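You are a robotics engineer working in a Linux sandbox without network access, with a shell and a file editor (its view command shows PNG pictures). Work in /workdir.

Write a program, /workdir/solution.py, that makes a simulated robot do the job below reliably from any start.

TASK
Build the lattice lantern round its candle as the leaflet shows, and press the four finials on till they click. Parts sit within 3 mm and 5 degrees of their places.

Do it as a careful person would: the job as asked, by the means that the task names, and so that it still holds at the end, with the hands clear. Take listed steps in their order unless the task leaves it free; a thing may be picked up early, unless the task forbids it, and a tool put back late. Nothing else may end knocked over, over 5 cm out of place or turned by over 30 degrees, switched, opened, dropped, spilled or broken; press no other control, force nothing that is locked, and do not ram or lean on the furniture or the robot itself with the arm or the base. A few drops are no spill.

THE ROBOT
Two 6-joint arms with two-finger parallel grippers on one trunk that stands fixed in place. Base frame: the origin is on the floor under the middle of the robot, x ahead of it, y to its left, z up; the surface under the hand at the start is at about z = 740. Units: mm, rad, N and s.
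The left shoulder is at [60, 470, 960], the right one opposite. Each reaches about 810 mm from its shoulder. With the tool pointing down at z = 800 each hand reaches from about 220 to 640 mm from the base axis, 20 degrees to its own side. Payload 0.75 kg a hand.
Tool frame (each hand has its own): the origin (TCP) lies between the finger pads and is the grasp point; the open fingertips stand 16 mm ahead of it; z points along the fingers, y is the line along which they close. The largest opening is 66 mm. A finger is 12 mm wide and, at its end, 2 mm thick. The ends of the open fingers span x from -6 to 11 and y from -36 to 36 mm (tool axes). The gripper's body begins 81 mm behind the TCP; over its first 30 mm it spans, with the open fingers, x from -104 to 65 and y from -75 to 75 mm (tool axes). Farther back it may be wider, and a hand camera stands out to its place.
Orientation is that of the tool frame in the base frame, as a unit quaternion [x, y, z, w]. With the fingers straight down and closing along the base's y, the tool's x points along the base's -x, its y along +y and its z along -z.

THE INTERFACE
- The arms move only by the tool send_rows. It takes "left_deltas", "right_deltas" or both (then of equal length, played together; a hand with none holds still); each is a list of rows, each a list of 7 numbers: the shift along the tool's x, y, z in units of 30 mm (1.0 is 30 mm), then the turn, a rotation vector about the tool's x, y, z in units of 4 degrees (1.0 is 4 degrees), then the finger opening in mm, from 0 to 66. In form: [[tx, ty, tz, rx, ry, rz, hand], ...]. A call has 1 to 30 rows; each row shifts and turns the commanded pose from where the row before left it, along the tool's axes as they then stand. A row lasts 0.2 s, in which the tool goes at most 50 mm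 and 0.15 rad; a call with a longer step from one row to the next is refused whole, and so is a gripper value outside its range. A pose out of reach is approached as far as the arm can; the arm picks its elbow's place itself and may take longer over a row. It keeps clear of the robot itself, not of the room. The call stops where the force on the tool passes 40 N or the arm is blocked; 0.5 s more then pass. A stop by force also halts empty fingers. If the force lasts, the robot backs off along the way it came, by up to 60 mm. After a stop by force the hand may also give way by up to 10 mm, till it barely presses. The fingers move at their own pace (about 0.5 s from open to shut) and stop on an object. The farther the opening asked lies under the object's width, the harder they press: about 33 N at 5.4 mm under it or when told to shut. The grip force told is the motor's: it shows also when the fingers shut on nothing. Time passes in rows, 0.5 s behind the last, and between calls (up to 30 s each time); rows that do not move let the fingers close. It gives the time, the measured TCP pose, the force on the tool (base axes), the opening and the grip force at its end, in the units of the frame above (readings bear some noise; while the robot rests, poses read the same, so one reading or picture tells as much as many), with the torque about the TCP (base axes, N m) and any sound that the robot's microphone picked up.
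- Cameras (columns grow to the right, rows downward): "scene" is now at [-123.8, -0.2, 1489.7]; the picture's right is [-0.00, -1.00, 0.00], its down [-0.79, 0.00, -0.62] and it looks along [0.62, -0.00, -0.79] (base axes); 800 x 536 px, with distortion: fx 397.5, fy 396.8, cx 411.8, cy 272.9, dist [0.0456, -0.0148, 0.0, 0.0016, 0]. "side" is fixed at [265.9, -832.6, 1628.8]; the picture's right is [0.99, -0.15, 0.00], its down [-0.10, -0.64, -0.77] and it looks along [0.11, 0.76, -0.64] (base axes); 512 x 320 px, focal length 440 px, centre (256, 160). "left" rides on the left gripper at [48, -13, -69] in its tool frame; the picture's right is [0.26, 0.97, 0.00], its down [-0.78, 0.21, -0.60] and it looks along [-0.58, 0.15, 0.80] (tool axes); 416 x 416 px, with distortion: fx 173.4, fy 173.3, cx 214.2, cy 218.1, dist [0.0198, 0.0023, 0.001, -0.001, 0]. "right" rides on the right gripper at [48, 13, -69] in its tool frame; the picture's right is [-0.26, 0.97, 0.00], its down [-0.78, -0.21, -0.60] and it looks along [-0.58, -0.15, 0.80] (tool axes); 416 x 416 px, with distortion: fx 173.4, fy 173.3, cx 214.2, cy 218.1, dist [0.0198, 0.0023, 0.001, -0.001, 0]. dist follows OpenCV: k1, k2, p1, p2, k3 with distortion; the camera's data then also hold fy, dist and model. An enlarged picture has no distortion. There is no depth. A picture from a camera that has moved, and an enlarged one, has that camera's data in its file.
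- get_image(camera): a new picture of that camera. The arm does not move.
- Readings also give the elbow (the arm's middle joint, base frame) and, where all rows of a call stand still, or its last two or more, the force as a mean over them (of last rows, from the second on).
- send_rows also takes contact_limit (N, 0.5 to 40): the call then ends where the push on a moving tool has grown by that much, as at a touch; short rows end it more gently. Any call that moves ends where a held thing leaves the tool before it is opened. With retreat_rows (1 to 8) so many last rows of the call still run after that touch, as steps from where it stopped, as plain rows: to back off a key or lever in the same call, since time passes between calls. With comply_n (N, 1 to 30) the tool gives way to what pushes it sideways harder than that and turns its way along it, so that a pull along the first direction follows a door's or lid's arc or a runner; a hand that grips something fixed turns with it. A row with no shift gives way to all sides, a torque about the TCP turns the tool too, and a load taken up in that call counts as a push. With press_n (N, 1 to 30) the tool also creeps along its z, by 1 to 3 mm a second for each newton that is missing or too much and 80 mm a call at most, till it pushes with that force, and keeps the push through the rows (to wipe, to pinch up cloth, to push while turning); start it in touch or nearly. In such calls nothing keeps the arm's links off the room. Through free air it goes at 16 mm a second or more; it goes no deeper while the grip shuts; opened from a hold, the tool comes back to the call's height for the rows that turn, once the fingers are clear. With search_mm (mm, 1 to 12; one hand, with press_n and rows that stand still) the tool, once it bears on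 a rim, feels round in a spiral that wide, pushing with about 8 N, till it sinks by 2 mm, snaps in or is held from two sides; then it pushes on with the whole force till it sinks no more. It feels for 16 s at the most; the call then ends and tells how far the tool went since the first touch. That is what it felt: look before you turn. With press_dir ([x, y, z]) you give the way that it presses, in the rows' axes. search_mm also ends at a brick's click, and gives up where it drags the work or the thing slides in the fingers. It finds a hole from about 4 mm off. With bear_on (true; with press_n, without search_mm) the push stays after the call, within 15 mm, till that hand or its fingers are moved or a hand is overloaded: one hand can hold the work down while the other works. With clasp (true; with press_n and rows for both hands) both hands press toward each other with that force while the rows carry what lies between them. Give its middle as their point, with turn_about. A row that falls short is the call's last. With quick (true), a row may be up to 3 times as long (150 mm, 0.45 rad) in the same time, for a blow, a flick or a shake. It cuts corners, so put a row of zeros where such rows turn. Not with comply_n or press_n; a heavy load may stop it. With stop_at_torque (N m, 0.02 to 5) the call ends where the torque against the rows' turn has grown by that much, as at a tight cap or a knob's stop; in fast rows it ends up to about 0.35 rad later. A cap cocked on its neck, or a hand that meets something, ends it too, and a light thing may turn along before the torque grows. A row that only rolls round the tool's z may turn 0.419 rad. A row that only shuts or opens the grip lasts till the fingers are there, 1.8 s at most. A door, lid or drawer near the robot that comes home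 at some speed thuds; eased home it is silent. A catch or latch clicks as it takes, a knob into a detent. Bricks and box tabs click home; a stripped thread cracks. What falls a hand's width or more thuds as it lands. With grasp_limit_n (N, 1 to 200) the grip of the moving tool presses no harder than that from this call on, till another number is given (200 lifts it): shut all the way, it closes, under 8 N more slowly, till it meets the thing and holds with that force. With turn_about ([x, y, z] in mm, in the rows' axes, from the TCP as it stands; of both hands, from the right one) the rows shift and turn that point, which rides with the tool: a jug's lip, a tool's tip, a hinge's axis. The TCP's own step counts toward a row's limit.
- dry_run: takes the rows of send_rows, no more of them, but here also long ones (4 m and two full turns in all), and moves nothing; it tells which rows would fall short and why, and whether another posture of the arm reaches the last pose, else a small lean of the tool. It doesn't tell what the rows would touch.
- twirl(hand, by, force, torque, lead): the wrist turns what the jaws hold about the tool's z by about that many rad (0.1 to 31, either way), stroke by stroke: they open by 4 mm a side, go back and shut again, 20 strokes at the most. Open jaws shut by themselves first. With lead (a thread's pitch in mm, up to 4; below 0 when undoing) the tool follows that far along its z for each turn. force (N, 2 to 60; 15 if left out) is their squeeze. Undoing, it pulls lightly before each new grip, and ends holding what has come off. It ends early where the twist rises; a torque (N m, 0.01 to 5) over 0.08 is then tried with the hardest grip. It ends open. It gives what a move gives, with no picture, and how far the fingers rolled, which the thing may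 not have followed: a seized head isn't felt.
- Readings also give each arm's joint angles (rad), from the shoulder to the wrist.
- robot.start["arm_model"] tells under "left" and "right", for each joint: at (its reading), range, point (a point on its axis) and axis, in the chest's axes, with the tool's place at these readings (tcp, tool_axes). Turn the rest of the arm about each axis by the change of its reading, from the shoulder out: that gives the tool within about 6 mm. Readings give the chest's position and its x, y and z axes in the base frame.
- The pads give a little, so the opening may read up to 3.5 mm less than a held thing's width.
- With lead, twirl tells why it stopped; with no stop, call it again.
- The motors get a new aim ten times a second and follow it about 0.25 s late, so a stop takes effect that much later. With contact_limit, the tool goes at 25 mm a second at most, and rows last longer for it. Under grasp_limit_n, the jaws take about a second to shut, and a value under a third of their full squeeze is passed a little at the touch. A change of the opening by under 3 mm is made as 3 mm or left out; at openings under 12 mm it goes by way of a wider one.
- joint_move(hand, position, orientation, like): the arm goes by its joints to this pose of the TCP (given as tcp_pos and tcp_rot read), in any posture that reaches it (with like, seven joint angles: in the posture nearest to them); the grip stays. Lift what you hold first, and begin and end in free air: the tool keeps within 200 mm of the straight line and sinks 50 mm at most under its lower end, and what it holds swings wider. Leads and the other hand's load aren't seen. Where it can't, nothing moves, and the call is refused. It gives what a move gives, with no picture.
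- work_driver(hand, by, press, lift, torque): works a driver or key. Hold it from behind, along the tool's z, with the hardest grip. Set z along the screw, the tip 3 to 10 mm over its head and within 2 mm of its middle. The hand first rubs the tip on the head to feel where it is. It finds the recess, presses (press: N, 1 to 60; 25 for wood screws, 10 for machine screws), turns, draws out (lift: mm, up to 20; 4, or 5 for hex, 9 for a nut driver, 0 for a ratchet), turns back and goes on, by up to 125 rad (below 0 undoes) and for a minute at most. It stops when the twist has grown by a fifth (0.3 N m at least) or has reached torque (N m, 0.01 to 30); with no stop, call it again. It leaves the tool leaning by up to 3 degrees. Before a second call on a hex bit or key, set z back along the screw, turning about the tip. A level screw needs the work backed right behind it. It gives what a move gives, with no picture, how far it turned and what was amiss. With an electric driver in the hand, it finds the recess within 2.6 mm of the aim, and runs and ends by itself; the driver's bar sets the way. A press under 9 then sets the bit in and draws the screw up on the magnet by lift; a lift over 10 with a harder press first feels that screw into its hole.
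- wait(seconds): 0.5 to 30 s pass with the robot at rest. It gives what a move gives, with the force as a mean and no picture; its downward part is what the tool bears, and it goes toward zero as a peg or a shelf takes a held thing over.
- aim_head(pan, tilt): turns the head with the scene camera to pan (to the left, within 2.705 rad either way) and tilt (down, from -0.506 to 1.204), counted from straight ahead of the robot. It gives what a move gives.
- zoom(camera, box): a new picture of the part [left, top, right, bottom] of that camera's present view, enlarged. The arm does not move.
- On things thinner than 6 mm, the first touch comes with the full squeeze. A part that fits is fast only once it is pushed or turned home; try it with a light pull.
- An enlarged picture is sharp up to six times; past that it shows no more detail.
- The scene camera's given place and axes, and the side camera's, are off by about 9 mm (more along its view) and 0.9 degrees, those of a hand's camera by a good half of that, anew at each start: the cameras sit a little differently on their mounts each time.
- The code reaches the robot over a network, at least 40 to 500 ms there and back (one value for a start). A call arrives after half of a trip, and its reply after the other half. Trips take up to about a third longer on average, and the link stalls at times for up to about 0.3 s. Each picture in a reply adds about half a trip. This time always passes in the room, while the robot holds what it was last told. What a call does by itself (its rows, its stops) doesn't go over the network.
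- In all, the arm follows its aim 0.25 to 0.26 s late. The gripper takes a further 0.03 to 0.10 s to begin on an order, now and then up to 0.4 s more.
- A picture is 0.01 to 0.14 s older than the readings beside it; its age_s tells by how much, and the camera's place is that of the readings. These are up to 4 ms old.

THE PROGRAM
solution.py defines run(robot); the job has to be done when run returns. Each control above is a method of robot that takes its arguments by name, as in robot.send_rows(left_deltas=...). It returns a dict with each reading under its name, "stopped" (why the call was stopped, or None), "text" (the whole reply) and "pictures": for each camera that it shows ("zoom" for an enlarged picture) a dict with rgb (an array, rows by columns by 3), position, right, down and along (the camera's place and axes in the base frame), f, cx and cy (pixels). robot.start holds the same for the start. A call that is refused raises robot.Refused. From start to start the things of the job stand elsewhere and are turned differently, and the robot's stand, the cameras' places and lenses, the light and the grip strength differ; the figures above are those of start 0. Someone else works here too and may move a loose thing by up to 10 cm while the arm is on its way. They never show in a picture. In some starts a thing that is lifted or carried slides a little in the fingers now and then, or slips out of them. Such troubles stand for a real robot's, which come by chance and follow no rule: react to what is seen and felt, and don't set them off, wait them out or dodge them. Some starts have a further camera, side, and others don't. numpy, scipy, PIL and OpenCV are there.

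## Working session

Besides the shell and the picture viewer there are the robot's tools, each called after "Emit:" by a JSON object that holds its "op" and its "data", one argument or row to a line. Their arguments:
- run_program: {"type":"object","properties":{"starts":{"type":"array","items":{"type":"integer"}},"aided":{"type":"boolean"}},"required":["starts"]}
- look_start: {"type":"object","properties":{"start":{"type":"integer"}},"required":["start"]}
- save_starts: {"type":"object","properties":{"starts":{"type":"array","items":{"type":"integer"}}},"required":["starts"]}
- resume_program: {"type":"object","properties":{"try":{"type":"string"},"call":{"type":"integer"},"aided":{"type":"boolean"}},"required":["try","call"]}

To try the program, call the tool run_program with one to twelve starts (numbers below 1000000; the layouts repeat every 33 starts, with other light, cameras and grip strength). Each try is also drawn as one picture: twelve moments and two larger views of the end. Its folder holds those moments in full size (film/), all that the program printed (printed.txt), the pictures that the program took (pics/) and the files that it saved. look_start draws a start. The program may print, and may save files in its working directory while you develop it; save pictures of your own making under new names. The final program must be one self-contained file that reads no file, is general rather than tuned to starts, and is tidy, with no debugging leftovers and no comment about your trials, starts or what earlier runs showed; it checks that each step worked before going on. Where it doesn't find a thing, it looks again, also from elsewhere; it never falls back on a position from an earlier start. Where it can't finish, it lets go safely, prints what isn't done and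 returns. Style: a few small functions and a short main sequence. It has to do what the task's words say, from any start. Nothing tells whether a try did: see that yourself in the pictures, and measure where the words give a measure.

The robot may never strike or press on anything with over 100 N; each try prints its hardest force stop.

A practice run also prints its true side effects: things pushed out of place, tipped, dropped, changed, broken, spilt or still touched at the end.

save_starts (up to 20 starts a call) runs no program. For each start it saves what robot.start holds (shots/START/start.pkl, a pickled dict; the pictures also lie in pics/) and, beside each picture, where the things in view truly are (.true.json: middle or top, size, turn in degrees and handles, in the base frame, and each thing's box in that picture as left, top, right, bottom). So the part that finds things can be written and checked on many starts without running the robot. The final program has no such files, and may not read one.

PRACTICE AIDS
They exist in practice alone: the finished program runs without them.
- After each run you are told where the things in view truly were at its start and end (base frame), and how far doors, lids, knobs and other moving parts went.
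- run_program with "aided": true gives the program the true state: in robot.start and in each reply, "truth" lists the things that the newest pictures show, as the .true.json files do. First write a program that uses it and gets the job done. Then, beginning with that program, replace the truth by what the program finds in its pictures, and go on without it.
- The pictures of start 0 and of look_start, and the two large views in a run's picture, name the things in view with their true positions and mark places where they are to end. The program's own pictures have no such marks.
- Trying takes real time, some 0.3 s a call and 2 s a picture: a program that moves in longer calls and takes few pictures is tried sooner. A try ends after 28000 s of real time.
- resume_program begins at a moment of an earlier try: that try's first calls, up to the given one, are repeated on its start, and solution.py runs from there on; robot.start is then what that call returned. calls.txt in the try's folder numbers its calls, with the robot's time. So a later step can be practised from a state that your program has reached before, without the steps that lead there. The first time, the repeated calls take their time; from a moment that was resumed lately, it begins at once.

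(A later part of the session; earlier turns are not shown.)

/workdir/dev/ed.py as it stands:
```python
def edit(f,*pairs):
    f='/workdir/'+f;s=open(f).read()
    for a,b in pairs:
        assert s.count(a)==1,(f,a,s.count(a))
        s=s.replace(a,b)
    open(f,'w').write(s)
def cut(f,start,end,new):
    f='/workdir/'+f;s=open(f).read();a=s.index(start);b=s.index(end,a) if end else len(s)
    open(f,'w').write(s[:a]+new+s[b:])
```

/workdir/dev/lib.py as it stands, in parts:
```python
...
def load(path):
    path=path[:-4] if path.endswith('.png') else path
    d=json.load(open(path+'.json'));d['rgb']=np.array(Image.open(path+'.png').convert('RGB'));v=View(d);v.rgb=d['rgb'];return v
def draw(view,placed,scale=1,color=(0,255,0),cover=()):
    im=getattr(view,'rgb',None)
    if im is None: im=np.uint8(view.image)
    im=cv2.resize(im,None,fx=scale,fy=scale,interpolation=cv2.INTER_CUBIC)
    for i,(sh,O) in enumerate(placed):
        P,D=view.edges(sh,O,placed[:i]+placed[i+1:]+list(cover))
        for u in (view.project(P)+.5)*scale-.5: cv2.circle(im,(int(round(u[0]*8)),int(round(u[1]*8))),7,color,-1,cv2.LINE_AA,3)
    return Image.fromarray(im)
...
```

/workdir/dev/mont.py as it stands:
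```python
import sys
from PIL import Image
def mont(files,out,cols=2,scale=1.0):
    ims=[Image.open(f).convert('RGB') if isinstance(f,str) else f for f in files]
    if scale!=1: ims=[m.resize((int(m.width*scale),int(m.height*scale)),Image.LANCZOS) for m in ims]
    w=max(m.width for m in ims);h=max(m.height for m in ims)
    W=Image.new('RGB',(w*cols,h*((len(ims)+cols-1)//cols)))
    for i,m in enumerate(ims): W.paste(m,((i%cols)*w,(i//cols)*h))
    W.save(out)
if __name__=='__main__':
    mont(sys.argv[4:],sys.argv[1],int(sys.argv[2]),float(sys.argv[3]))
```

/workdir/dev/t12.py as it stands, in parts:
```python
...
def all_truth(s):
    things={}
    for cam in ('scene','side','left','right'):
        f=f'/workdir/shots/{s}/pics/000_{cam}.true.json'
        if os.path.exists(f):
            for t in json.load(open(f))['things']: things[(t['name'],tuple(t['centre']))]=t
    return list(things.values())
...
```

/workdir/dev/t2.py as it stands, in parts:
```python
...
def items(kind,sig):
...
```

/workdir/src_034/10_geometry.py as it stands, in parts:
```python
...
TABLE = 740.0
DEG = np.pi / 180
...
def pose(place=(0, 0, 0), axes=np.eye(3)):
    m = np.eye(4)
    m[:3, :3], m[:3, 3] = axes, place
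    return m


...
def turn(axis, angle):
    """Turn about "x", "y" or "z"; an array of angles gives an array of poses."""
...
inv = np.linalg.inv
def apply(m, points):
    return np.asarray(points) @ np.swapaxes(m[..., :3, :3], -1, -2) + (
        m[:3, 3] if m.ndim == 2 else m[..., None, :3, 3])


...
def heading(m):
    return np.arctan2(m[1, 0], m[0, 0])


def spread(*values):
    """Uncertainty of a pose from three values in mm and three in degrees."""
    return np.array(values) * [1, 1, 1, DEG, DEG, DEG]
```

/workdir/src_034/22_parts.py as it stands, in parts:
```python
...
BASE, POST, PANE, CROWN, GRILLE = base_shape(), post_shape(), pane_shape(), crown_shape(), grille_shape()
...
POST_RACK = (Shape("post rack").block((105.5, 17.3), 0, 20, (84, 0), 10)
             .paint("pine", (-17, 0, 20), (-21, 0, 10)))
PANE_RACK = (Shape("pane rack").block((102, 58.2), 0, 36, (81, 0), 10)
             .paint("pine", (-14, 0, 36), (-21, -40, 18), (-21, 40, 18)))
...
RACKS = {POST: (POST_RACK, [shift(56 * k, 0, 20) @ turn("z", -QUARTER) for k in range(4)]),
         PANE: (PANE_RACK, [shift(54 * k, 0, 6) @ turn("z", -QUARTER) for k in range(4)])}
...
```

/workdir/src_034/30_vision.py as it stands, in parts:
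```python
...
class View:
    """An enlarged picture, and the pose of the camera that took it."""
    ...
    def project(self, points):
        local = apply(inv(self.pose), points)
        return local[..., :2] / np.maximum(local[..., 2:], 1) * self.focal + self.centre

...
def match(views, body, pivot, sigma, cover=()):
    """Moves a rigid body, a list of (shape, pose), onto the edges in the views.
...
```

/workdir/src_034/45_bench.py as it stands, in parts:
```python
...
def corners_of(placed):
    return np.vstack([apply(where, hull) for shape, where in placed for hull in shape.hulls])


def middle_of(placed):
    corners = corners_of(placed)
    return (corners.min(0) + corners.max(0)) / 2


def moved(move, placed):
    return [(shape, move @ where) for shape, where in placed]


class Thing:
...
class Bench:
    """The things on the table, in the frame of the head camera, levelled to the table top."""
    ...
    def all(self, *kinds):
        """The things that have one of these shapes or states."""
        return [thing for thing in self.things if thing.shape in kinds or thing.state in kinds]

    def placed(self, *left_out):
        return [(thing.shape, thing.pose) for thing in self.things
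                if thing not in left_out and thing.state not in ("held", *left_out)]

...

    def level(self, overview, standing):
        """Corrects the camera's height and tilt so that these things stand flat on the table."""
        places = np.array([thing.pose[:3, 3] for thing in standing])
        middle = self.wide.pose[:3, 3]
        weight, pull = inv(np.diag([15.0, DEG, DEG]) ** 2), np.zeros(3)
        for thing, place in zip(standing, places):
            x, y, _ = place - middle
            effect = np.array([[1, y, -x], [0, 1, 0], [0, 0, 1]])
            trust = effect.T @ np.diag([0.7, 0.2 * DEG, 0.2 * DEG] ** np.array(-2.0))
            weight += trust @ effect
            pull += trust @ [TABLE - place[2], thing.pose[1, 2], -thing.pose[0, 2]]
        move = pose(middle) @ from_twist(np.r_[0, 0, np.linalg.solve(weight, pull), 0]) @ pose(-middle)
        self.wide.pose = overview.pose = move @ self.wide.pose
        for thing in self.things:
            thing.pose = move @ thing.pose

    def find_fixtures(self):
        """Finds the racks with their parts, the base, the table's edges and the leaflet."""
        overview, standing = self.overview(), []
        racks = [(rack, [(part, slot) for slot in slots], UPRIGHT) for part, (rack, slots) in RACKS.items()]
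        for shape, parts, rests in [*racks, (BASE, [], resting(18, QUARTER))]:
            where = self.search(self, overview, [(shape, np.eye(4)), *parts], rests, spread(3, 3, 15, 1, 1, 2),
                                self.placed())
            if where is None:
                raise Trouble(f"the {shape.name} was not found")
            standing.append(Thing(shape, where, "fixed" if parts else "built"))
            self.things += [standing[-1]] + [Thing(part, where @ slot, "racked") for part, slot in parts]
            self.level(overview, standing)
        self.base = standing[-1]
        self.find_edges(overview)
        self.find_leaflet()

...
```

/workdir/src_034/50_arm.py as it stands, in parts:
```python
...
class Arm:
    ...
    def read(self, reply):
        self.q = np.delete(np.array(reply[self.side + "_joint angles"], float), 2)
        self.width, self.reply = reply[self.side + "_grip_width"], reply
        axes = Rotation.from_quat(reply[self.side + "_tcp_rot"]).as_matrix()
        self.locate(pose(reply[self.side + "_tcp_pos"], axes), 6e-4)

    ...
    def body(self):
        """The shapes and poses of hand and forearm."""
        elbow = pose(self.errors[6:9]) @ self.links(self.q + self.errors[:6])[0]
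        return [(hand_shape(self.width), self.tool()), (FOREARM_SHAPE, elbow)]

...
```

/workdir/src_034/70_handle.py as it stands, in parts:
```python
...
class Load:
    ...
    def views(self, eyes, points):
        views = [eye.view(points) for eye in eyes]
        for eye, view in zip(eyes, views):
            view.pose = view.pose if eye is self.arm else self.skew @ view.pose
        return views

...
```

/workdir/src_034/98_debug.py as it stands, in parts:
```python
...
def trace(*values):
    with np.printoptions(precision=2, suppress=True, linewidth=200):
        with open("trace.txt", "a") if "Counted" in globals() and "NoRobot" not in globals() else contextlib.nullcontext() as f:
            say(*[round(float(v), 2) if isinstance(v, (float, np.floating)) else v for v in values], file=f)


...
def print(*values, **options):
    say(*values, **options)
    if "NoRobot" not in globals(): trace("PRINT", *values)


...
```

View /workdir/pics/a.png

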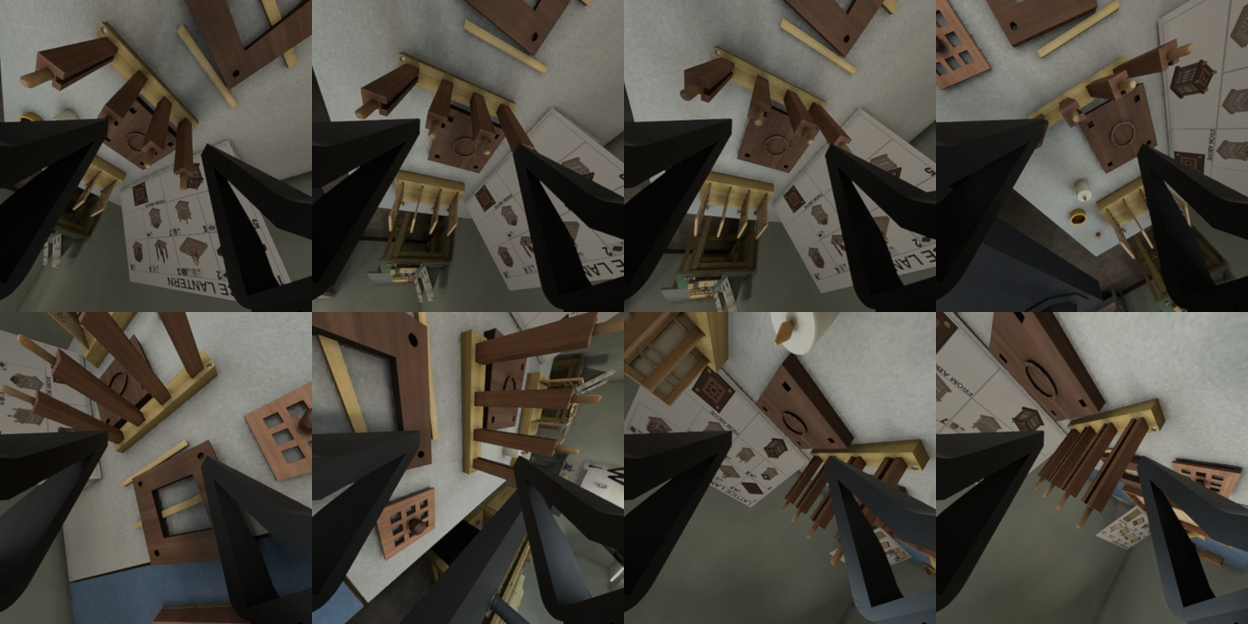

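```bash
cd /workdir/dev; cat t12.py | head -30; cat > replay.py <<'E'
"""offline replay of Bench and of the calibration looks of a run"""
from lib import *
import lib,re
lib.trace=lambda *a:None; lib.snap=lambda *a,**k:None
class Replay:
    def __init__(s,run):
        s.dir=f'/workdir/runs/{run}/pics'
        s.fs=sorted(glob.glob(s.dir+'/*.png'),key=lambda f:int(re.findall(r'(\d+)_[a-z]+\.png',f)[0]))
    def pic(s,f):
        d=json.load(open(f[:-4]+'.json'));d['rgb']=np.array(Image.open(f).convert('RGB'));return d
    def aim_head(s,**k): pass
    def get_image(s,camera):
        z=[i for i,f in enumerate(s.fs) if f.endswith('zoom.png')][0]
        f=[f for f in s.fs[:z] if f.endswith('scene.png')][-1];s.fs=s.fs[z:]
        return {'pictures':{'scene':s.pic(f)}}
    def zoom(s,**k): return {'pictures':{'zoom':s.pic(s.fs.pop(0))}}
E
python - <<'E'
from replay import *
r=Replay('035_start229'); b=Bench(r,0,.9)
print([os.path.basename(f) for f in r.fs[:5]])
for t in b.things: print(t.shape.name,t.pose[:3,3],t.pose[2,:3]/DEG,heading(t.pose)/DEG)
st=pickle.load(open('/workdir/shots/0/start.pkl','rb'));print(st.keys())
print(open('/workdir/runs/035_start229/pics/000_left.json').read())
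E
ls /workdir/shots | tr '\n' ' '
```

```text
from lib import *
import lib
class R: start=pickle.load(open('../shots/12/start.pkl','rb'))
arms=[Arm(R,'left'),Arm(R,'right')]
def all_truth(s):
    things={}
    for cam in ('scene','side','left','right'):
        f=f'/workdir/shots/{s}/pics/000_{cam}.true.json'
        if os.path.exists(f):
            for t in json.load(open(f))['things']: things[(t['name'],tuple(t['centre']))]=t
    return list(things.values())
def true_bench(s):
    T=all_truth(s);b=Bench.__new__(Bench);b.things=[];b.wide=View(R.start['pictures']['scene'])
    x0,y0=sorted([t['centre'] for t in T if t['name']=='grooved post'])[0][:2]
    for part,at in((POST,shift(x0,y0,740)),(PANE,shift(x0+3,y0-325,740))):
        b.things+=[Thing(RACKS[part][0],at,'fixed')]+[Thing(part,at@m,'racked') for m in RACKS[part][1]]
    for t in T:
        sh={'lantern base':BASE,'brass candle socket':SOCKET,'battery candle':CANDLE,'crown frame':CROWN,'lattice grille':GRILLE,'finial':FINIAL}.get(t['name'])
        if sh is None: continue
        m=shift(*t['centre'][:2],740)@turn('z',t['yaw']*DEG)
        if sh is CROWN: m=m@shift(z=8)
        if sh is FINIAL: m=m@lying(9,25)
        b.things.append(Thing(sh,m,'built' if sh is BASE else 'loose'))
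    b.base=b.all(BASE)[0];b.low=np.array([x0-145,y0-560]);b.high=np.array([x0+300,y0+260])
    b.room=np.full(GRID.shape[:2],999.)
    b.leaflet=pickle.load(open('leaflets.pkl','rb'))[s]
    return b
def tilt(m): return round(np.arccos(-m[2,2])/DEG)
if __name__=='__main__':
  lib.trace=lambda *a:None
['027_zoom.png', '029_zoom.png', '032_zoom.png', '034_zoom.png', '039_zoom.png']
post rack [399.63  37.35 744.79] [-0.27 -0.43 57.29] -0.5051362638530749
post [399.73  37.5  764.79] [ 0.43 -0.27 57.29] -90.50310450314173
post [455.73  37.01 764.53] [ 0.43 -0.27 57.29] -90.50310450314173
post [511.72  36.51 764.26] [ 0.43 -0.27 57.29] -90.50310450314173
post [567.72  36.02 764.  ] [ 0.43 -0.27 57.29] -90.50310450314173
pane rack [ 409.58 -287.61  737.72] [ 0.47 -0.54 57.29] -0.5574703717433339
pane [ 409.53 -287.55  743.72] [ 0.54  0.47 57.29] -90.56194238879874
pane [ 463.53 -288.08  744.17] [ 0.54  0.47 57.29] -90.56194238879874
pane [ 517.52 -288.6   744.61] [ 0.54  0.47 57.29] -90.56194238879874
pane [ 571.52 -289.13  745.06] [ 0.54  0.47 57.29] -90.56194238879874
base [537.65 -73.18 737.5 ] [-0.47 -0.36 57.29] 87.28028479040137
crown [518.56 203.79 743.68] [-0.42 -0.42 57.29] 83.43985908725898
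grille [355.38 183.08 739.48] [-0.39 -0.04 57.29] 82.67045498862927
socket [ 319.5  -232.91  739.98] [ 0.13 -0.11 57.3 ] 0.00015242440558940707
candle [ 385.54 -145.42  740.06] [ 0.04 -0.2  57.3 ] -0.003133713606639122
finial [ 584.36 -415.82  748.89] [-57.3  -0.    0. ] -65.11081864763058
finial [ 323.98 -357.87  748.98] [-57.3    0.     0.03] -100.50416361536617
finial [ 534.57 -440.21  748.91] [-57.3    0.     0.01] 149.70448578804476
finial [ 406.83 -415.71  749.19] [-57.3    0.    -0.05] 21.634344556613424
dict_keys(['stopped', 'text', 't', 'left_tcp_pos', 'left_tcp_rot', 'left_force', 'left_ft_torque', 'left_grip_width', 'left_gripper_force', 'left_joint angles', 'left_elbow', 'right_tcp_pos', 'right_tcp_rot', 'right_force', 'right_ft_torque', 'right_grip_width', 'right_gripper_force', 'right_joint angles', 'right_elbow', 'chest position', 'chest axes', 'head pan, tilt', 'pictures', 'arm_model'])
{"position": [233.3, 60.7, 1136.3], "right": [-0.2531, 0.9672, 0.0223], "down": [0.7823, 0.191, 0.5929], "along": [0.5692, 0.1676, -0.8049], "f": 173.4, "cx": 214.2, "cy": 218.1, "fy": 173.3, "dist": [0.0198, 0.0023, 0.001, -0.001, 0], "model": "radial", "age_s": 0.115}
0 1 10 11 12 13 14 15 16 17 18 19 2 20 21 22 23 24 25 26 27 28 29 3 30 31 32 4 5 6 7 8 9 
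```

```bash
cd /workdir/dev; nproc; cat > z1.py <<'E'
from replay import *
from multiprocessing import Pool
class Stop(Exception): pass
def one(run):
    cv2.setNumThreads(1)
    try:
        r=Replay(run); b=Bench.__new__(Bench); views=[]
        def stop(o): raise Stop
        b.find_edges=stop
        s0=Bench.search
        def search(eye,overview,body,rests,sigma,known):
            class Eye:
                def view(s,p): s.v=b.view(p); return s.v
            e=Eye(); w=s0(b,e,overview,body,rests,sigma,known); views.append(e.v); b.ov=overview; return w
        b.search=search
        try: b.__init__(r,0,.9)
        except Stop: pass
        fx=[b.all(s)[0] for s in (POST_RACK,PANE_RACK,BASE)]
        pickle.dump(dict(views=[(v.image.astype(np.float16),v.focal,v.centre) for v in views],cam=b.wide.pose,poses=[t.pose for t in fx]),open(f'/tmp/fx_{run}.pkl','wb'))
        d=(inv(fx[0].pose)@fx[1].pose)
        return f"{run} z {np.array([t.pose[2,3]-740 for t in fx])} tilt {np.array([np.hypot(*t.pose[2,:2])/DEG for t in fx])} rel {d[:3,3]-[3,-325,0]} {heading(d)/DEG:.2f}"
    except Exception as e: return f'{run} ERR {e!r}'
if __name__=='__main__':
    runs=[os.path.basename(d) for d in sorted(glob.glob('/workdir/runs/03[2-5]_*'))]
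    with Pool(4) as p:
        for l in p.imap(one,runs): print(l,flush=True)
E
OMP_NUM_THREADS=1 OPENBLAS_NUM_THREADS=1 python z1.py
```

```text
2
032_start165 z [ 1.8  -0.51 -1.3 ] tilt [0.19 0.27 0.22] rel [ 2.81  0.93 -3.29] -0.11
032_start167 z [ 1.34 -0.36 -0.99] tilt [0.12 0.16 0.18] rel [ 1.91  0.17 -2.31] 0.01
032_start168 z [ 1.27 -0.69 -0.59] tilt [0.27 0.17 0.08] rel [ 2.29  0.43 -3.45] -0.00
032_start170 z [ 1.25 -0.27 -0.98] tilt [0.08 0.27 0.14] rel [ 1.41  0.27 -1.84] -0.11
032_start171 z [ 1.48 -0.2  -1.29] tilt [0.11 0.19 0.19] rel [ 1.89  0.13 -2.25] -0.02
032_start173 z [ 1.24 -0.16 -1.09] tilt [0.09 0.17 0.16] rel [ 1.68  0.23 -1.9 ] -0.04
032_start174 z [ 1.34 -0.63 -0.71] tilt [0.29 0.21 0.05] rel [ 2.28  0.48 -3.57] -0.02
032_start176 z [ 1.05 -0.43 -0.62] tilt [0.08 0.18 0.13] rel [ 1.82  0.   -1.9 ] -0.02
032_start177 z [ 0.66 -0.69  0.03] tilt [0.1  0.16 0.1 ] rel [ 1.61  0.23 -1.84] -0.04
032_start179 z [ 1.28 -0.62 -0.66] tilt [0.12 0.23 0.12] rel [ 2.19 -0.29 -2.58] -0.02
032_start180 z [ 1.67 -0.46 -1.21] tilt [0.24 0.18 0.12] rel [ 2.69  0.51 -3.47] 0.03
032_start182 z [ 1.14 -0.71 -0.43] tilt [0.19 0.24 0.04] rel [ 2.44  0.22 -2.9 ] -0.00
033_start183 z [ 1.32 -0.08 -1.24] tilt [0.15 0.19 0.19] rel [ 1.85  0.15 -2.25] 0.01
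033_start185 z [ 0.67 -0.23 -0.43] tilt [0.02 0.19 0.04] rel [ 0.74 -0.05 -0.94] -0.06
033_start186 z [ 1.11 -0.72 -0.39] tilt [0.28 0.18 0.03] rel [ 2.26  0.42 -3.35] 0.01
033_start188 z [ 1.08 -0.81 -0.26] tilt [0.14 0.19 0.14] rel [ 2.21  0.23 -2.65] -0.02
033_start189 z [ 0.83 -0.34 -0.5 ] tilt [0.07 0.14 0.1 ] rel [ 1.13  0.24 -1.5 ] -0.07
033_start191 z [ 1.05 -0.75 -0.3 ] tilt [0.24 0.14 0.05] rel [ 1.86  0.39 -3.11] -0.01
033_start193 z [ 1.16 -0.5  -0.66] tilt [0.15 0.21 0.05] rel [ 2.05  0.16 -2.51] -0.00
033_start194 z [ 1.04 -0.54 -0.51] tilt [0.3  0.2  0.15] rel [ 1.77  0.3  -3.29] -0.00
033_start197 z [ 1.04 -0.6  -0.43] tilt [0.11 0.2  0.11] rel [ 1.99  0.09 -2.25] -0.01
033_start198 z [ 0.85 -0.16 -0.68] tilt [0.11 0.15 0.12] rel [ 1.32  0.3  -1.46] -0.06
033_start199 z [ 1.13 -0.61 -0.52] tilt [0.14 0.2  0.11] rel [ 2.04  0.27 -2.44] -0.01
033_start202 z [ 1.47 -0.92 -0.55] tilt [0.26 0.21 0.12] rel [ 2.8   0.56 -3.88] -0.01
034_start224 z [ 1.18 -0.87 -0.32] tilt [0.26 0.17 0.06] rel [ 2.35  0.4  -3.48] 0.01
034_start225 z [ 4.6  -1.76 -2.84] tilt [0.57 0.63 0.6 ] rel [ 8.5   1.79 -8.92] -0.19
034_start226 z [ 1.16 -0.42 -0.74] tilt [0.13 0.2  0.1 ] rel [ 2.02  0.09 -2.25] -0.03
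034_start227 z [ 1.38 -0.56 -0.82] tilt [0.3  0.22 0.1 ] rel [ 2.28  0.4  -3.64] -0.01
034_start228 z [ 1.24 -0.71 -0.53] tilt [0.14 0.21 0.12] rel [ 2.31  0.21 -2.72] -0.02
034_start229 z [ 4.35 -2.22 -2.12] tilt [0.46 0.68 0.53] rel [ 9.05  0.13 -8.7 ] -0.06
034_start230 z [ 1.02 -0.34 -0.68] tilt [0.11 0.19 0.11] rel [ 1.71  0.13 -1.88] -0.00
034_start231 z [ 0.53 -0.05 -0.48] tilt [0.07 0.13 0.09] rel [ 0.63 -0.14 -0.71] -0.04
034_start232 z [ 0.77 -0.76 -0.01] tilt [0.1  0.17 0.13] rel [ 1.86  0.09 -2.  ] -0.01
034_start233 z [ 1.07 -0.38 -0.69] tilt [0.08 0.15 0.13] rel [ 1.55 -0.01 -1.88] 0.00
034_start234 z [ 1.22 -0.53 -0.69] tilt [0.24 0.15 0.09] rel [ 1.63  0.43 -3.09] -0.01
034_start235 z [ 1.43 -0.87 -0.56] tilt [0.27 0.21 0.09] rel [ 2.59  0.45 -3.83] -0.00
035_start225 z [ 4.16 -1.66 -2.5 ] tilt [0.52 0.58 0.5 ] rel [ 7.76  1.55 -8.23] -0.15
035_start228 z [ 1.29 -0.76 -0.53] tilt [0.19 0.21 0.1 ] rel [ 2.45  0.33 -3.1 ] 0.01
035_start229 z [ 4.79 -2.28 -2.5 ] tilt [0.51 0.72 0.59] rel [ 9.85  0.2  -9.43] -0.06
```

```bash
cd /workdir/dev; cat > z2.py <<'E'
from lib import *
import lib
lib.trace=lambda *a:None
BODIES=[[(rack,np.eye(4))]+[(part,s) for s in slots] for part,(rack,slots) in RACKS.items()]+[[(BASE,np.eye(4))]]
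def fx(run):
    d=pickle.load(open(f'/tmp/fx_{run}.pkl','rb'));vs=[]
    for im,f,c in d['views']:
        v=View.__new__(View);v.image=im.astype(np.float32);v.focal=f;v.centre=c;v.pose=d['cam'];vs.append(v)
    return vs,d['poses']
if __name__=='__main__':
    ims=[]
    for run in ('035_start229','034_start231'):
        vs,ps=fx(run);print(vs[0].image.shape,vs[0].focal)
        im=draw(vs[0],moved(ps[0],BODIES[0]),scale=2);c=vs[0].project(middle_of(moved(ps[0],BODIES[0])))*2
        ims.append(np.array(im.crop((int(c[0])-300,0,int(c[0])+300,im.size[1]))))
    Image.fromarray(np.hstack(ims)).save('../pics/a.png')
E
python z2.py
```

```text
(538, 800, 3) 1481.0
(538, 800, 3) 1563.1
```

View /workdir/pics/a.png

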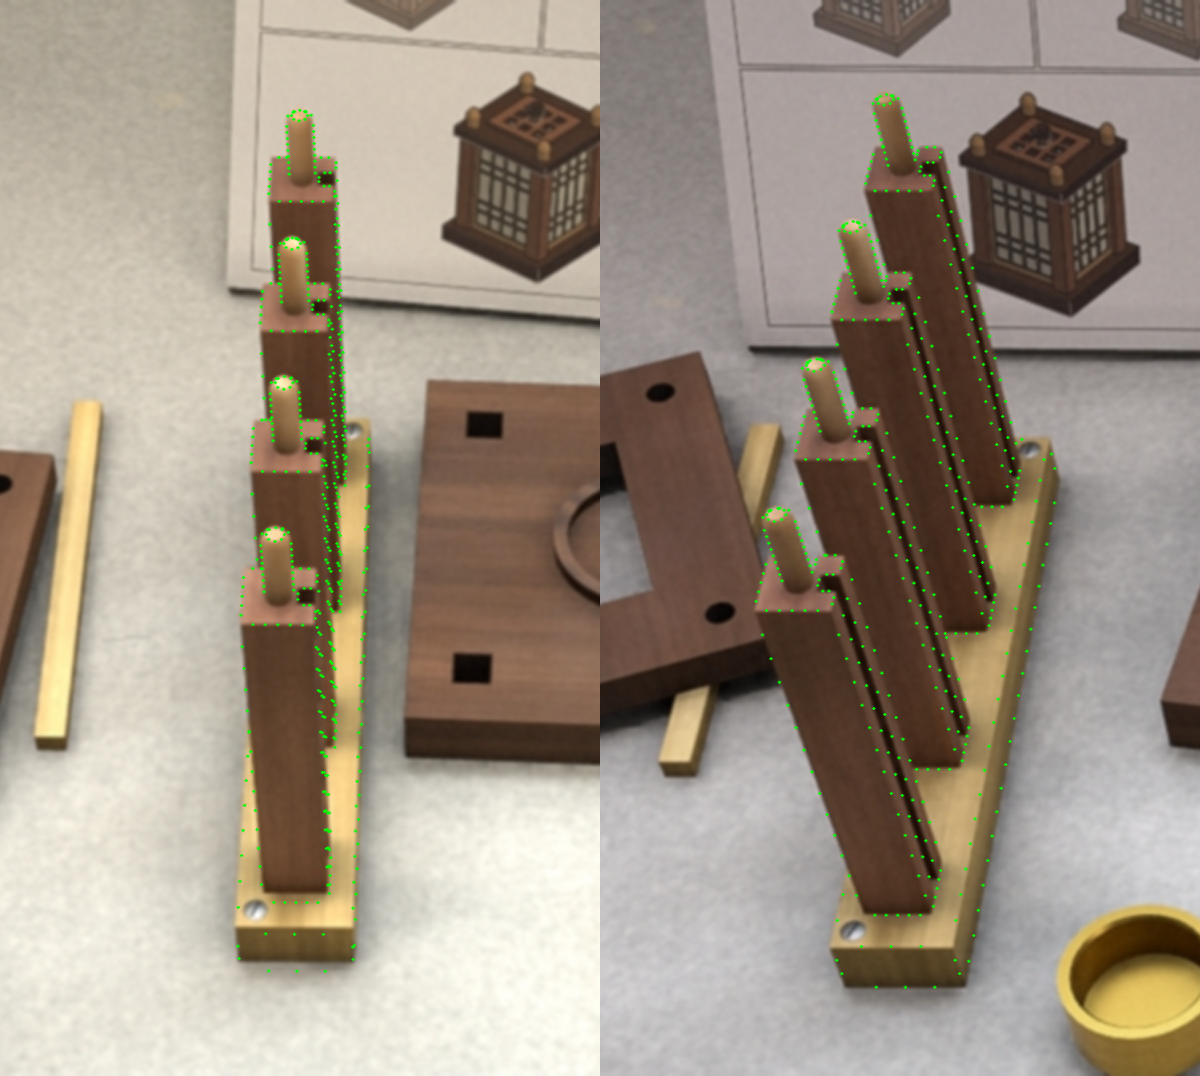

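```bash
cd /workdir/dev; cat > z3.py <<'E'
from z2 import *
from t12 import all_truth
from multiprocessing import Pool
def flat(eye,body):
    where,middle=body[0][1],middle_of(body)
    local=apply(inv(where),middle)
    place=eye+(middle-eye)*(TABLE+local[2]-eye[2])/(middle-eye)[2]
    return pose(place)@turn('z',heading(where))@pose(-local)
def one(run):
    cv2.setNumThreads(1)
    vs,ps=fx(run);b=Bench.__new__(Bench);b.wide=View.__new__(View);b.wide.pose=vs[0].pose;b.things=[Thing(bd[0][0],p) for bd,p in zip(BODIES,ps)]
    T=all_truth(int(run.split('start')[1])%33);x0,y0=sorted([t['centre'] for t in T if t['name']=='grooved post'])[0][:2]
    bt=[t['centre'] for t in T if t['name']=='lantern base']
    def rep():
        d=inv(b.things[0].pose)@b.things[1].pose;e=inv(b.things[0].pose)@b.things[2].pose
        return np.r_[d[:3,3]-[3,-325,0],(e[:3,3]-[bt[0][0]-x0,bt[0][1]-y0,0])[:2] if bt else [0,0],b.wide.pose[2,3]]
    out=[rep()];qs=[]
    for sigma in SIG:
        q=[]
        for t,bd,v in zip(b.things,BODIES,vs):
            v.pose=b.wide.pose;t.pose=flat(b.wide.pose[:3,3],moved(t.pose,bd));body=moved(t.pose,bd)
            known=[p for o,od in zip(b.things,BODIES) if o is not t for p in moved(o.pose,od)]
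            m,qq,_=match([v],body,pose(middle_of(body)),sigma,known);t.pose=m@t.pose;q.append(qq)
        b.level(vs[0],b.things);out.append(rep());qs.append(q)
    return run,np.array(out),np.array(qs)
SIG=[spread(3,3,3,.5,.5,.5)]*2+[spread(2,2,.05,.02,.02,.5)]
if __name__=='__main__':
    runs=[os.path.basename(f)[3:-4] for f in sorted(glob.glob('/tmp/fx_*.pkl'))]
    with Pool(2) as p: R=p.map(one,runs)
    for r,o,q in R: print(r,*[x[:5].round(1) for x in o[[0,1,-1]]],(o[1:,5]-o[0,5]).round(1),q[-2],q[-1])
    A=np.array([o for _,o,_ in R]);print(A.mean(0),A.std(0),sep='\n')
E
time OMP_NUM_THREADS=1 OPENBLAS_NUM_THREADS=1 python z3.py
```

```text
032_start165 [ 2.8  0.9 -3.3  3.2  0.6] [ 1.2  0.2 -1.4  1.  -0. ] [ 0.1 -0.2 -0.  -0.4 -0.5] [1.  1.2 1.3] [0.77 0.76 0.92] [0.78 0.76 0.92]
032_start167 [ 1.9  0.2 -2.3  2.6  0.6] [ 1.4  0.  -1.8  1.9  0.5] [ 0.2 -0.2 -0.   0.3  0.1] [0.2 0.3 0.3] [0.64 0.74 0.9 ] [0.66 0.72 0.88]
032_start168 [ 2.3  0.4 -3.4  2.6  1.2] [ 1.8  0.3 -2.9  2.   1.1] [ 0.1  0.  -0.   0.6  0.5] [0.2 0.3 0.3] [0.67 0.76 0.91] [0.63 0.74 0.91]
032_start170 [ 1.4  0.3 -1.8  2.1  0.8] [ 0.8 -0.1 -1.   1.2  0.5] [-0.1 -0.2  0.  -0.1  0.1] [0.4 0.6 0.6] [0.75 0.75 0.92] [0.75 0.74 0.91]
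032_start171 [ 1.9  0.1 -2.2  3.   0.4] [ 1.4 -0.  -1.7  2.1  0.3] [ 0.2 -0.3 -0.   0.3 -0.2] [0.2 0.3 0.3] [0.69 0.75 0.93] [0.71 0.74 0.91]
032_start173 [ 1.7  0.2 -1.9  3.1  0.8] [ 1.3  0.1 -1.4  2.4  0.6] [ 0.3 -0.2 -0.   0.8  0.2] [0.3 0.3 0.4] [0.75 0.76 0.92] [0.77 0.75 0.9 ]
032_start174 [ 2.3  0.5 -3.6  1.7  1.4] [ 1.8  0.4 -3.1  1.1  1.3] [ 0.   0.  -0.  -0.5  0.6] [0.3 0.4 0.4] [0.61 0.75 0.89] [0.56 0.72 0.88]
032_start176 [ 1.8  0.  -1.9  1.9  0.6] [ 1.5 -0.1 -1.6  1.5  0.6] [ 0.3 -0.2 -0.   0.2  0.3] [0.1 0.1 0.1] [0.73 0.76 0.92] [0.74 0.73 0.91]
032_start177 [ 1.6  0.2 -1.8  1.  -0.2] [ 1.5  0.2 -1.6  0.9 -0.3] [ 0.3  0.1 -0.   0.4 -0.6] [0.1 0.1 0.1] [0.76 0.76 0.86] [0.77 0.74 0.85]
032_start179 [ 2.2 -0.3 -2.6  2.3 -0.2] [ 2.  -0.3 -2.4  1.9 -0.2] [ 0.3 -0.1 -0.   0.4 -0.4] [0.2 0.2 0.2] [0.67 0.76 0.9 ] [0.65 0.73 0.88]
032_start180 [ 2.7  0.5 -3.5  3.   1.3] [ 2.   0.3 -2.7  2.   1.1] [ 0.2 -0.2 -0.  -0.   0.3] [0.3 0.4 0.4] [0.63 0.74 0.91] [0.66 0.72 0.9 ]
032_start182 [ 2.4  0.2 -2.9  1.7  0.6] [ 1.9  0.  -2.2  0.9  0.4] [ 0.3 -0.1 -0.  -0.1 -0.1] [0.4 0.5 0.5] [0.68 0.75 0.9 ] [0.71 0.72 0.9 ]
033_start183 [ 1.9  0.2 -2.2  2.5  0.2] [ 1.5 -0.  -1.8  1.9  0.1] [ 0.3 -0.3 -0.  -0.  -0.4] [0.1 0.2 0.2] [0.65 0.73 0.9 ] [0.68 0.71 0.88]
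033_start185 [ 0.7 -0.1 -0.9  1.   0.2] [ 0.8 -0.  -0.9  0.9  0.2] [-0.1 -0.1  0.   0.  -0.1] [-0.  -0.1 -0. ] [0.76 0.74 0.92] [0.77 0.73 0.91]
033_start186 [ 2.3  0.4 -3.4  1.9  1. ] [ 2.   0.3 -3.   1.5  0.9] [ 0.2  0.1 -0.   0.3  0.3] [0.2 0.3 0.3] [0.63 0.74 0.89] [0.57 0.72 0.89]
033_start188 [ 2.2  0.2 -2.7  1.3  0.4] [ 1.7  0.1 -2.   0.7  0.3] [ 0.2 -0.  -0.  -0.2 -0.1] [0.3 0.3 0.4] [0.7  0.75 0.9 ] [0.73 0.72 0.9 ]
033_start189 [ 1.1  0.2 -1.5  1.5  0.3] [ 1.   0.2 -1.3  1.3  0.2] [ 0.1 -0.1 -0.   0.2 -0.2] [0.1 0.1 0.1] [0.77 0.76 0.9 ] [0.77 0.76 0.89]
033_start191 [ 1.9  0.4 -3.1  1.5  1. ] [ 1.7  0.4 -3.1  1.3  1. ] [-0.   0.1 -0.   0.1  0.3] [0. 0. 0.] [0.64 0.77 0.92] [0.59 0.74 0.92]
033_start193 [ 2.1  0.2 -2.5  1.7  0.6] [ 1.6  0.1 -2.1  1.2  0.5] [ 0.3 -0.1 -0.  -0.1 -0. ] [0.2 0.2 0.2] [0.65 0.75 0.91] [0.69 0.73 0.91]
033_start194 [ 1.8  0.3 -3.3  1.9  0.6] [ 1.5  0.2 -2.9  1.5  0.5] [ 0.1 -0.1 -0.   0.4 -0.2] [0.1 0.2 0.2] [0.62 0.75 0.85] [0.57 0.73 0.84]
033_start197 [ 2.   0.1 -2.2  1.2  0.6] [ 1.7 -0.  -1.9  0.8  0.5] [ 0.3 -0.1 -0.  -0.3  0.1] [0.2 0.2 0.2] [0.69 0.75 0.89] [0.72 0.73 0.88]
033_start198 [ 1.3  0.3 -1.5  1.4 -0.1] [ 1.   0.1 -1.1  0.9 -0.2] [ 0.2 -0.1 -0.  -0.3 -0.6] [0.2 0.3 0.3] [0.75 0.76 0.91] [0.77 0.75 0.9 ]
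033_start199 [ 2.   0.3 -2.4  1.5  1. ] [ 1.5  0.  -1.7  0.9  0.8] [ 0.2 -0.1 -0.  -0.2  0.4] [0.3 0.4 0.5] [0.66 0.73 0.89] [0.69 0.71 0.89]
033_start202 [ 2.8  0.6 -3.9  2.4  1.5] [ 1.9  0.4 -2.9  1.4  1.4] [ 0.   0.2 -0.   0.2  0.8] [0.5 0.6 0.6] [0.66 0.76 0.92] [0.61 0.73 0.91]
034_start224 [ 2.3  0.4 -3.5  2.   1. ] [ 2.1  0.3 -3.2  1.6  1. ] [ 0.3  0.  -0.   0.4  0.3] [0.2 0.2 0.2] [0.66 0.77 0.9 ] [0.63 0.73 0.9 ]
034_start225 [ 8.5  1.8 -8.9  9.1  2.1] [ 3.   0.5 -3.4  2.8  1. ] [ 0.4 -0.1 -0.   0.1  0.2] [3.9 5.2 5.2] [0.71 0.75 0.93] [0.73 0.72 0.91]
034_start226 [ 2.   0.1 -2.2  1.8  0.6] [ 1.8  0.  -2.   1.4  0.5] [ 0.4 -0.2 -0.  -0.1  0.1] [0.1 0.1 0.1] [0.69 0.75 0.92] [0.72 0.73 0.92]
034_start227 [ 2.3  0.4 -3.6  2.7  0.7] [ 1.8  0.3 -3.1  2.   0.6] [ 0.2 -0.1 -0.   0.6 -0.2] [0.3 0.4 0.4] [0.62 0.75 0.85] [0.59 0.72 0.85]
034_start228 [ 2.3  0.2 -2.7  2.3  0.6] [ 1.8  0.1 -2.1  1.6  0.5] [ 0.3 -0.1 -0.   0.5  0. ] [0.4 0.6 0.6] [0.65 0.74 0.9 ] [0.67 0.72 0.9 ]
034_start229 [ 9.   0.1 -8.7  8.9  0.7] [ 3.7 -0.2 -3.8  2.8  0.6] [ 0.6 -0.1 -0.   0.8  0.1] [4.1 5.7 5.7] [0.64 0.77 0.88] [0.63 0.71 0.87]
034_start230 [ 1.7  0.1 -1.9  1.7  0.7] [ 1.5  0.  -1.6  1.3  0.6] [ 0.3 -0.1 -0.  -0.1  0.3] [0.2 0.3 0.3] [0.67 0.75 0.88] [0.7  0.73 0.87]
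034_start231 [ 0.6 -0.1 -0.7  0.6 -0.3] [ 0.8 -0.  -0.9  0.8 -0.2] [ 0.1 -0.2 -0.  -0.4 -0.5] [-0.1 -0.2 -0.2] [0.76 0.75 0.92] [0.76 0.76 0.91]
034_start232 [ 1.9  0.1 -2.   0.7  0.7] [ 1.6 -0.  -1.6  0.4  0.6] [ 0.3  0.  -0.  -0.2  0.3] [0.1 0.1 0.1] [0.68 0.74 0.89] [0.71 0.71 0.89]
034_start233 [ 1.6 -0.  -1.9  2.1  0.3] [ 1.5 -0.  -1.8  1.9  0.4] [ 0.2 -0.2 -0.   0.4 -0.1] [-0. -0. -0.] [0.65 0.73 0.9 ] [0.68 0.71 0.89]
034_start234 [ 1.6  0.4 -3.1  2.4  1.2] [ 1.4  0.4 -2.8  2.   1.2] [-0.1 -0.  -0.   0.4  0.6] [0.1 0.1 0.1] [0.62 0.75 0.89] [0.59 0.73 0.88]
034_start235 [ 2.6  0.5 -3.8  2.1  1.4] [ 1.7  0.3 -2.9  1.1  1.2] [-0.2  0.  -0.  -0.2  0.6] [0.5 0.7 0.7] [0.62 0.74 0.89] [0.56 0.72 0.89]
035_start225 [ 7.8  1.5 -8.2  8.2  2. ] [ 3.   0.4 -3.4  2.8  1. ] [ 0.5 -0.2 -0.   0.3  0.2] [3.4 4.4 4.4] [0.71 0.75 0.92] [0.74 0.72 0.91]
035_start228 [ 2.4  0.3 -3.1  2.5  0.7] [ 1.7  0.1 -2.2  1.7  0.5] [ 0.2 -0.1 -0.   0.6 -0. ] [0.4 0.5 0.5] [0.65 0.73 0.89] [0.67 0.71 0.88]
035_start229 [ 9.8  0.2 -9.4 10.   0.8] [ 3.9 -0.2 -4.   3.2  0.7] [ 0.7 -0.1 -0.   0.8  0.2] [4.6 6.3 6.3] [0.64 0.78 0.88] [0.63 0.72 0.88]
[[   2.66    0.32   -3.2     2.69    0.73 1492.17]
 [   1.74    0.12   -2.24    1.54    0.57 1492.79]
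 [   1.57    0.08   -2.07    1.39    0.54 1492.99]
 [   0.21   -0.09   -0.02    0.15    0.07 1493.  ]]
[[2.14 0.38 2.05 2.25 0.53 7.36]
 [0.66 0.19 0.82 0.64 0.42 8.07]
 [0.39 0.2  0.68 0.48 0.42 8.34]
 [0.18 0.11 0.01 0.34 0.34 8.34]]
real	0m18.042s
user	0m33.418s
sys	0m0.697s
```

```bash
cd /workdir/dev; python - <<'E'
from ed import *
edit('src/45_bench.py',
('''    def find_fixtures(self):
        """Finds the racks with their parts, the base, the table's edges and the leaflet."""
        overview, standing = self.overview(), []
''','''    def stand_flat(self, group, sigma):
        """Slides a rack with its parts, or the base, along the line of sight onto the table and matches it again."""
        eye, where, body = self.wide.pose[:3, 3], group[0].pose, [(thing.shape, thing.pose) for thing in group]
        ray, middle = middle_of(body) - eye, apply(inv(where), middle_of(body))
        pivot = pose(eye + ray * (TABLE + middle[2] - eye[2]) / ray[2])
        flat = pivot @ turn("z", heading(where)) @ pose(-middle) @ inv(where)
        move, _, _ = match([self.view(corners_of(body))], moved(flat, body), pivot, sigma, self.placed(*group))
        for thing in group:
            thing.pose = move @ flat @ thing.pose

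    def find_fixtures(self):
        """Finds the racks with their parts, the base, the table's edges and the leaflet."""
        overview, groups = self.overview(), []
'''),
('''            standing.append(Thing(shape, where, "fixed" if parts else "built"))
            self.things += [standing[-1]] + [Thing(part, where @ slot, "racked") for part, slot in parts]
            self.level(overview, standing)
        self.base = standing[-1]
''','''            groups.append([Thing(shape, where, "fixed" if parts else "built")]
                          + [Thing(part, where @ slot, "racked") for part, slot in parts])
            self.things += groups[-1]
            self.level(overview)
        for sigma in [spread(3, 3, 3, 0.5, 0.5, 0.5)] * 2 + [spread(2, 2, 0.05, 0.02, 0.02, 0.5)]:
            for group in groups:
                self.stand_flat(group, sigma)
            self.level(overview)
        self.base = self.all(BASE)[0]
        trace("fixtures", (inv(groups[0][0].pose) @ groups[1][0].pose)[:3, 3], self.wide.pose[:3, 3])
'''),
('''    def level(self, overview, standing):
        """Corrects the camera's height and tilt so that these things stand flat on the table."""
        places = np.array([thing.pose[:3, 3] for thing in standing])
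        middle = self.wide.pose[:3, 3]
''','''    def level(self, overview):
        """Corrects the camera's height and tilt so that the racks and the base stand flat on the table."""
        middle = self.wide.pose[:3, 3]
'''),
('''        for thing, place in zip(standing, places):
            x, y, _ = place - middle
''','''        for thing in self.all("fixed", BASE):
            x, y, _ = thing.pose[:3, 3] - middle
'''),
('[TABLE - place[2], thing.pose[1, 2]','[TABLE - thing.pose[2, 3], thing.pose[1, 2]'))
E
sed -n 116,175p ../src/45_bench.py; python - <<'E'
from t12 import *
for t in all_truth(19): print(t['name'],t['centre'],t['yaw'])
E
ls ../shots/19/pics; ls ../runs | grep -E "start(19|52|85|118|151|184|217)$"
```

```text
        return None

    def level(self, overview):
        """Corrects the camera's height and tilt so that the racks and the base stand flat on the table."""
        middle = self.wide.pose[:3, 3]
        weight, pull = inv(np.diag([15.0, DEG, DEG]) ** 2), np.zeros(3)
        for thing in self.all("fixed", BASE):
            x, y, _ = thing.pose[:3, 3] - middle
            effect = np.array([[1, y, -x], [0, 1, 0], [0, 0, 1]])
            trust = effect.T @ np.diag([0.7, 0.2 * DEG, 0.2 * DEG] ** np.array(-2.0))
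            weight += trust @ effect
            pull += trust @ [TABLE - thing.pose[2, 3], thing.pose[1, 2], -thing.pose[0, 2]]
        move = pose(middle) @ from_twist(np.r_[0, 0, np.linalg.solve(weight, pull), 0]) @ pose(-middle)
        self.wide.pose = overview.pose = move @ self.wide.pose
        for thing in self.things:
            thing.pose = move @ thing.pose

    def stand_flat(self, group, sigma):
        """Slides a rack with its parts, or the base, along the line of sight onto the table and matches it again."""
        eye, where, body = self.wide.pose[:3, 3], group[0].pose, [(thing.shape, thing.pose) for thing in group]
        ray, middle = middle_of(body) - eye, apply(inv(where), middle_of(body))
        pivot = pose(eye + ray * (TABLE + middle[2] - eye[2]) / ray[2])
        flat = pivot @ turn("z", heading(where)) @ pose(-middle) @ inv(where)
        move, _, _ = match([self.view(corners_of(body))], moved(flat, body), pivot, sigma, self.placed(*group))
        for thing in group:
            thing.pose = move @ flat @ thing.pose

    def find_fixtures(self):
        """Finds the racks with their parts, the base, the table's edges and the leaflet."""
        overview, groups = self.overview(), []
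        racks = [(rack, [(part, slot) for slot in slots], UPRIGHT) for part, (rack, slots) in RACKS.items()]
        for shape, parts, rests in [*racks, (BASE, [], resting(18, QUARTER))]:
            where = self.search(self, overview, [(shape, np.eye(4)), *parts], rests, spread(3, 3, 15, 1, 1, 2),
                                self.placed())
            if where is None:
                raise Trouble(f"the {shape.name} was not found")
            groups.append([Thing(shape, where, "fixed" if parts else "built")]
                          + [Thing(part, where @ slot, "racked") for part, slot in parts])
            self.things += groups[-1]
            self.level(overview)
        for sigma in [spread(3, 3, 3, 0.5, 0.5, 0.5)] * 2 + [spread(2, 2, 0.05, 0.02, 0.02, 0.5)]:
            for group in groups:
                self.stand_flat(group, sigma)
            self.level(overview)
        self.base = self.all(BASE)[0]
        trace("fixtures", (inv(groups[0][0].pose) @ groups[1][0].pose)[:3, 3], self.wide.pose[:3, 3])
        self.find_edges(overview)
        self.find_leaflet()

    def find_edges(self, overview):
        """The table's near and side edges, from the bare top in front of the racks."""
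        bare = sample(overview, colour_map(overview, "table"), GRID + [0, 0, TABLE]) > 0.5
        x, y = GRID[:, 0, 0], GRID[0, :, 1]
        racks = np.array([rack.pose[:2, 3] for rack in self.all(POST_RACK, PANE_RACK)])
        between = (y > racks[:, 1].min()) & (y < racks[:, 1].max())
        rows = np.flatnonzero((bare[:, between].mean(1) < 0.3) & (x < racks[:, 0].min() - 30))
        front = x[rows.max() + 1] if len(rows) else x[0]
        off = bare[(x > front) & (x < front + 200)].mean(0) < 0.12
        right = np.max(y, where=off & (y < racks[:, 1].min() - 90), initial=y[0])
        left = np.min(y, where=off & (y > racks[:, 1].max() + 90), initial=y[-1])
lantern base [577.0, -49.0, 754.0] -108.0
brass candle socket [355.0, -134.0, 751.0] 110.0
battery candle [374.0, 66.0, 774.0] 111.0
grooved post [441.0, 95.0, 830.0] -90.0
grooved post [497.0, 95.0, 830.0] -90.0
grooved post [553.0, 95.0, 830.0] -90.0
grooved post [609.0, 95.0, 830.0] -90.0
lattice pane [444.0, -230.0, 810.0] -90.0
lattice pane [498.0, -230.0, 810.0] -90.0
lattice pane [552.0, -230.0, 810.0] -90.0
lattice pane [606.0, -230.0, 810.0] -90.0
crown frame [571.0, 272.0, 755.0] -103.0
lattice grille [394.0, 215.0, 757.0] -165.0
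finial [527.0, -313.0, 749.0] 155.0
finial [708.0, -337.0, 749.0] -2.0
finial [419.0, 6.0, 749.0] 3.0
000_left.json
000_left.png
000_left.true.json
000_right.json
000_right.png
000_right.true.json
000_scene.json
000_scene.png
000_scene.true.json
000_side.json
000_side.png
000_side.true.json
028_start151
```

```bash
cd /workdir; cat runs/028_start151/printed.txt; grep -E "^search finial|^plan finial|awkward|^site" runs/028_start151/trace.txt | cut -c1-160 | head -30; ls runs/028_start151/film; python - <<'E'
from PIL import Image
import glob
a=Image.open(sorted(glob.glob('/workdir/runs/028_start151/film/*'))[-1]);print(a.size)
b=Image.open('/workdir/shots/19/pics/000_side.png');print(b.size)
a=a.crop((380,170,620,340)).resize((960,680),Image.LANCZOS)
b=b.resize((1024,640),Image.LANCZOS)
im=Image.new('RGB',(1984,680));im.paste(a,(0,0));im.paste(b,(960,0));im.save('/workdir/pics/a.png')
E
```

```text
Handling the base: the fingers did not close on the base.
Handling the base: stopped in row 13 (right hand): the arm was blocked (hand on something outside); the commanded pose is now the measured one.
Stopped: no hand can move the finial. Not done: finial, grille.
search finial [ 705.   -331.05  748.69] 0.65 0.97
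search finial [409.56   5.53 749.05] 0.67 0.87
search finial [ 729.02 -109.53  748.61] 0.43 0.48
search finial [613.35 193.52 749.09] 0.32 0.21
search finial [607.9  277.44 749.1 ] 0.28 0.27
search finial [600.31 193.4  749.  ] 0.37 0.12
search finial [605.6  193.57 740.32] 0.21 0.09
search finial [585.28 192.82 740.37] 0.18 0.04
search finial [585.47 274.27 739.67] 0.18 0.23
search finial [555.18 271.93 739.58] 0.19 0.16
search finial [613.16 193.54 749.08] 0.32 0.16
search finial [598.   193.31 749.09] 0.41 0.1
search finial [607.85 277.38 749.09] 0.3 0.27
search finial [585.59 265.98 749.77] 0.26 0.28
search finial [589.18 191.97 740.42] 0.27 0.05
search finial [608.22 192.42 740.56] 0.28 0.12
search finial [585.22 273.98 739.63] 0.19 0.32
site 9.24 [381.   -79.63] 0.0 1.82
search finial [607.39 190.77 748.84] 0.35 0.06
search finial [586.21 264.   749.16] 0.29 0.18
search finial [608.09 192.5  740.55] 0.29 0.13
search finial [585.45 274.66 739.68] 0.22 0.23
search finial [588.99 192.37 740.11] 0.26 0.06
site 8.54 [381.   -79.63] 0.0 1.82
plan finial 5.66 0 14 2.87 right 100.0
search finial [613.36 193.55 749.1 ] 0.34 0.19
search finial [596.91 258.82 748.65] 0.29 0.19
search finial [588.55 192.09 740.35] 0.22 0.06
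search finial [607.71 192.43 740.51] 0.24 0.11
search finial [585.49 274.8  739.69] 0.21 0.17
00_0s.png
01_51s.png
02_129s.png
03_252s.png
04_405s.png
05_622s.png
06_954s.png
07_1177s.png
08_1460s.png
09_1802s.png
10_2339s.png
11_2782s.png
(640, 400)
(512, 320)
```

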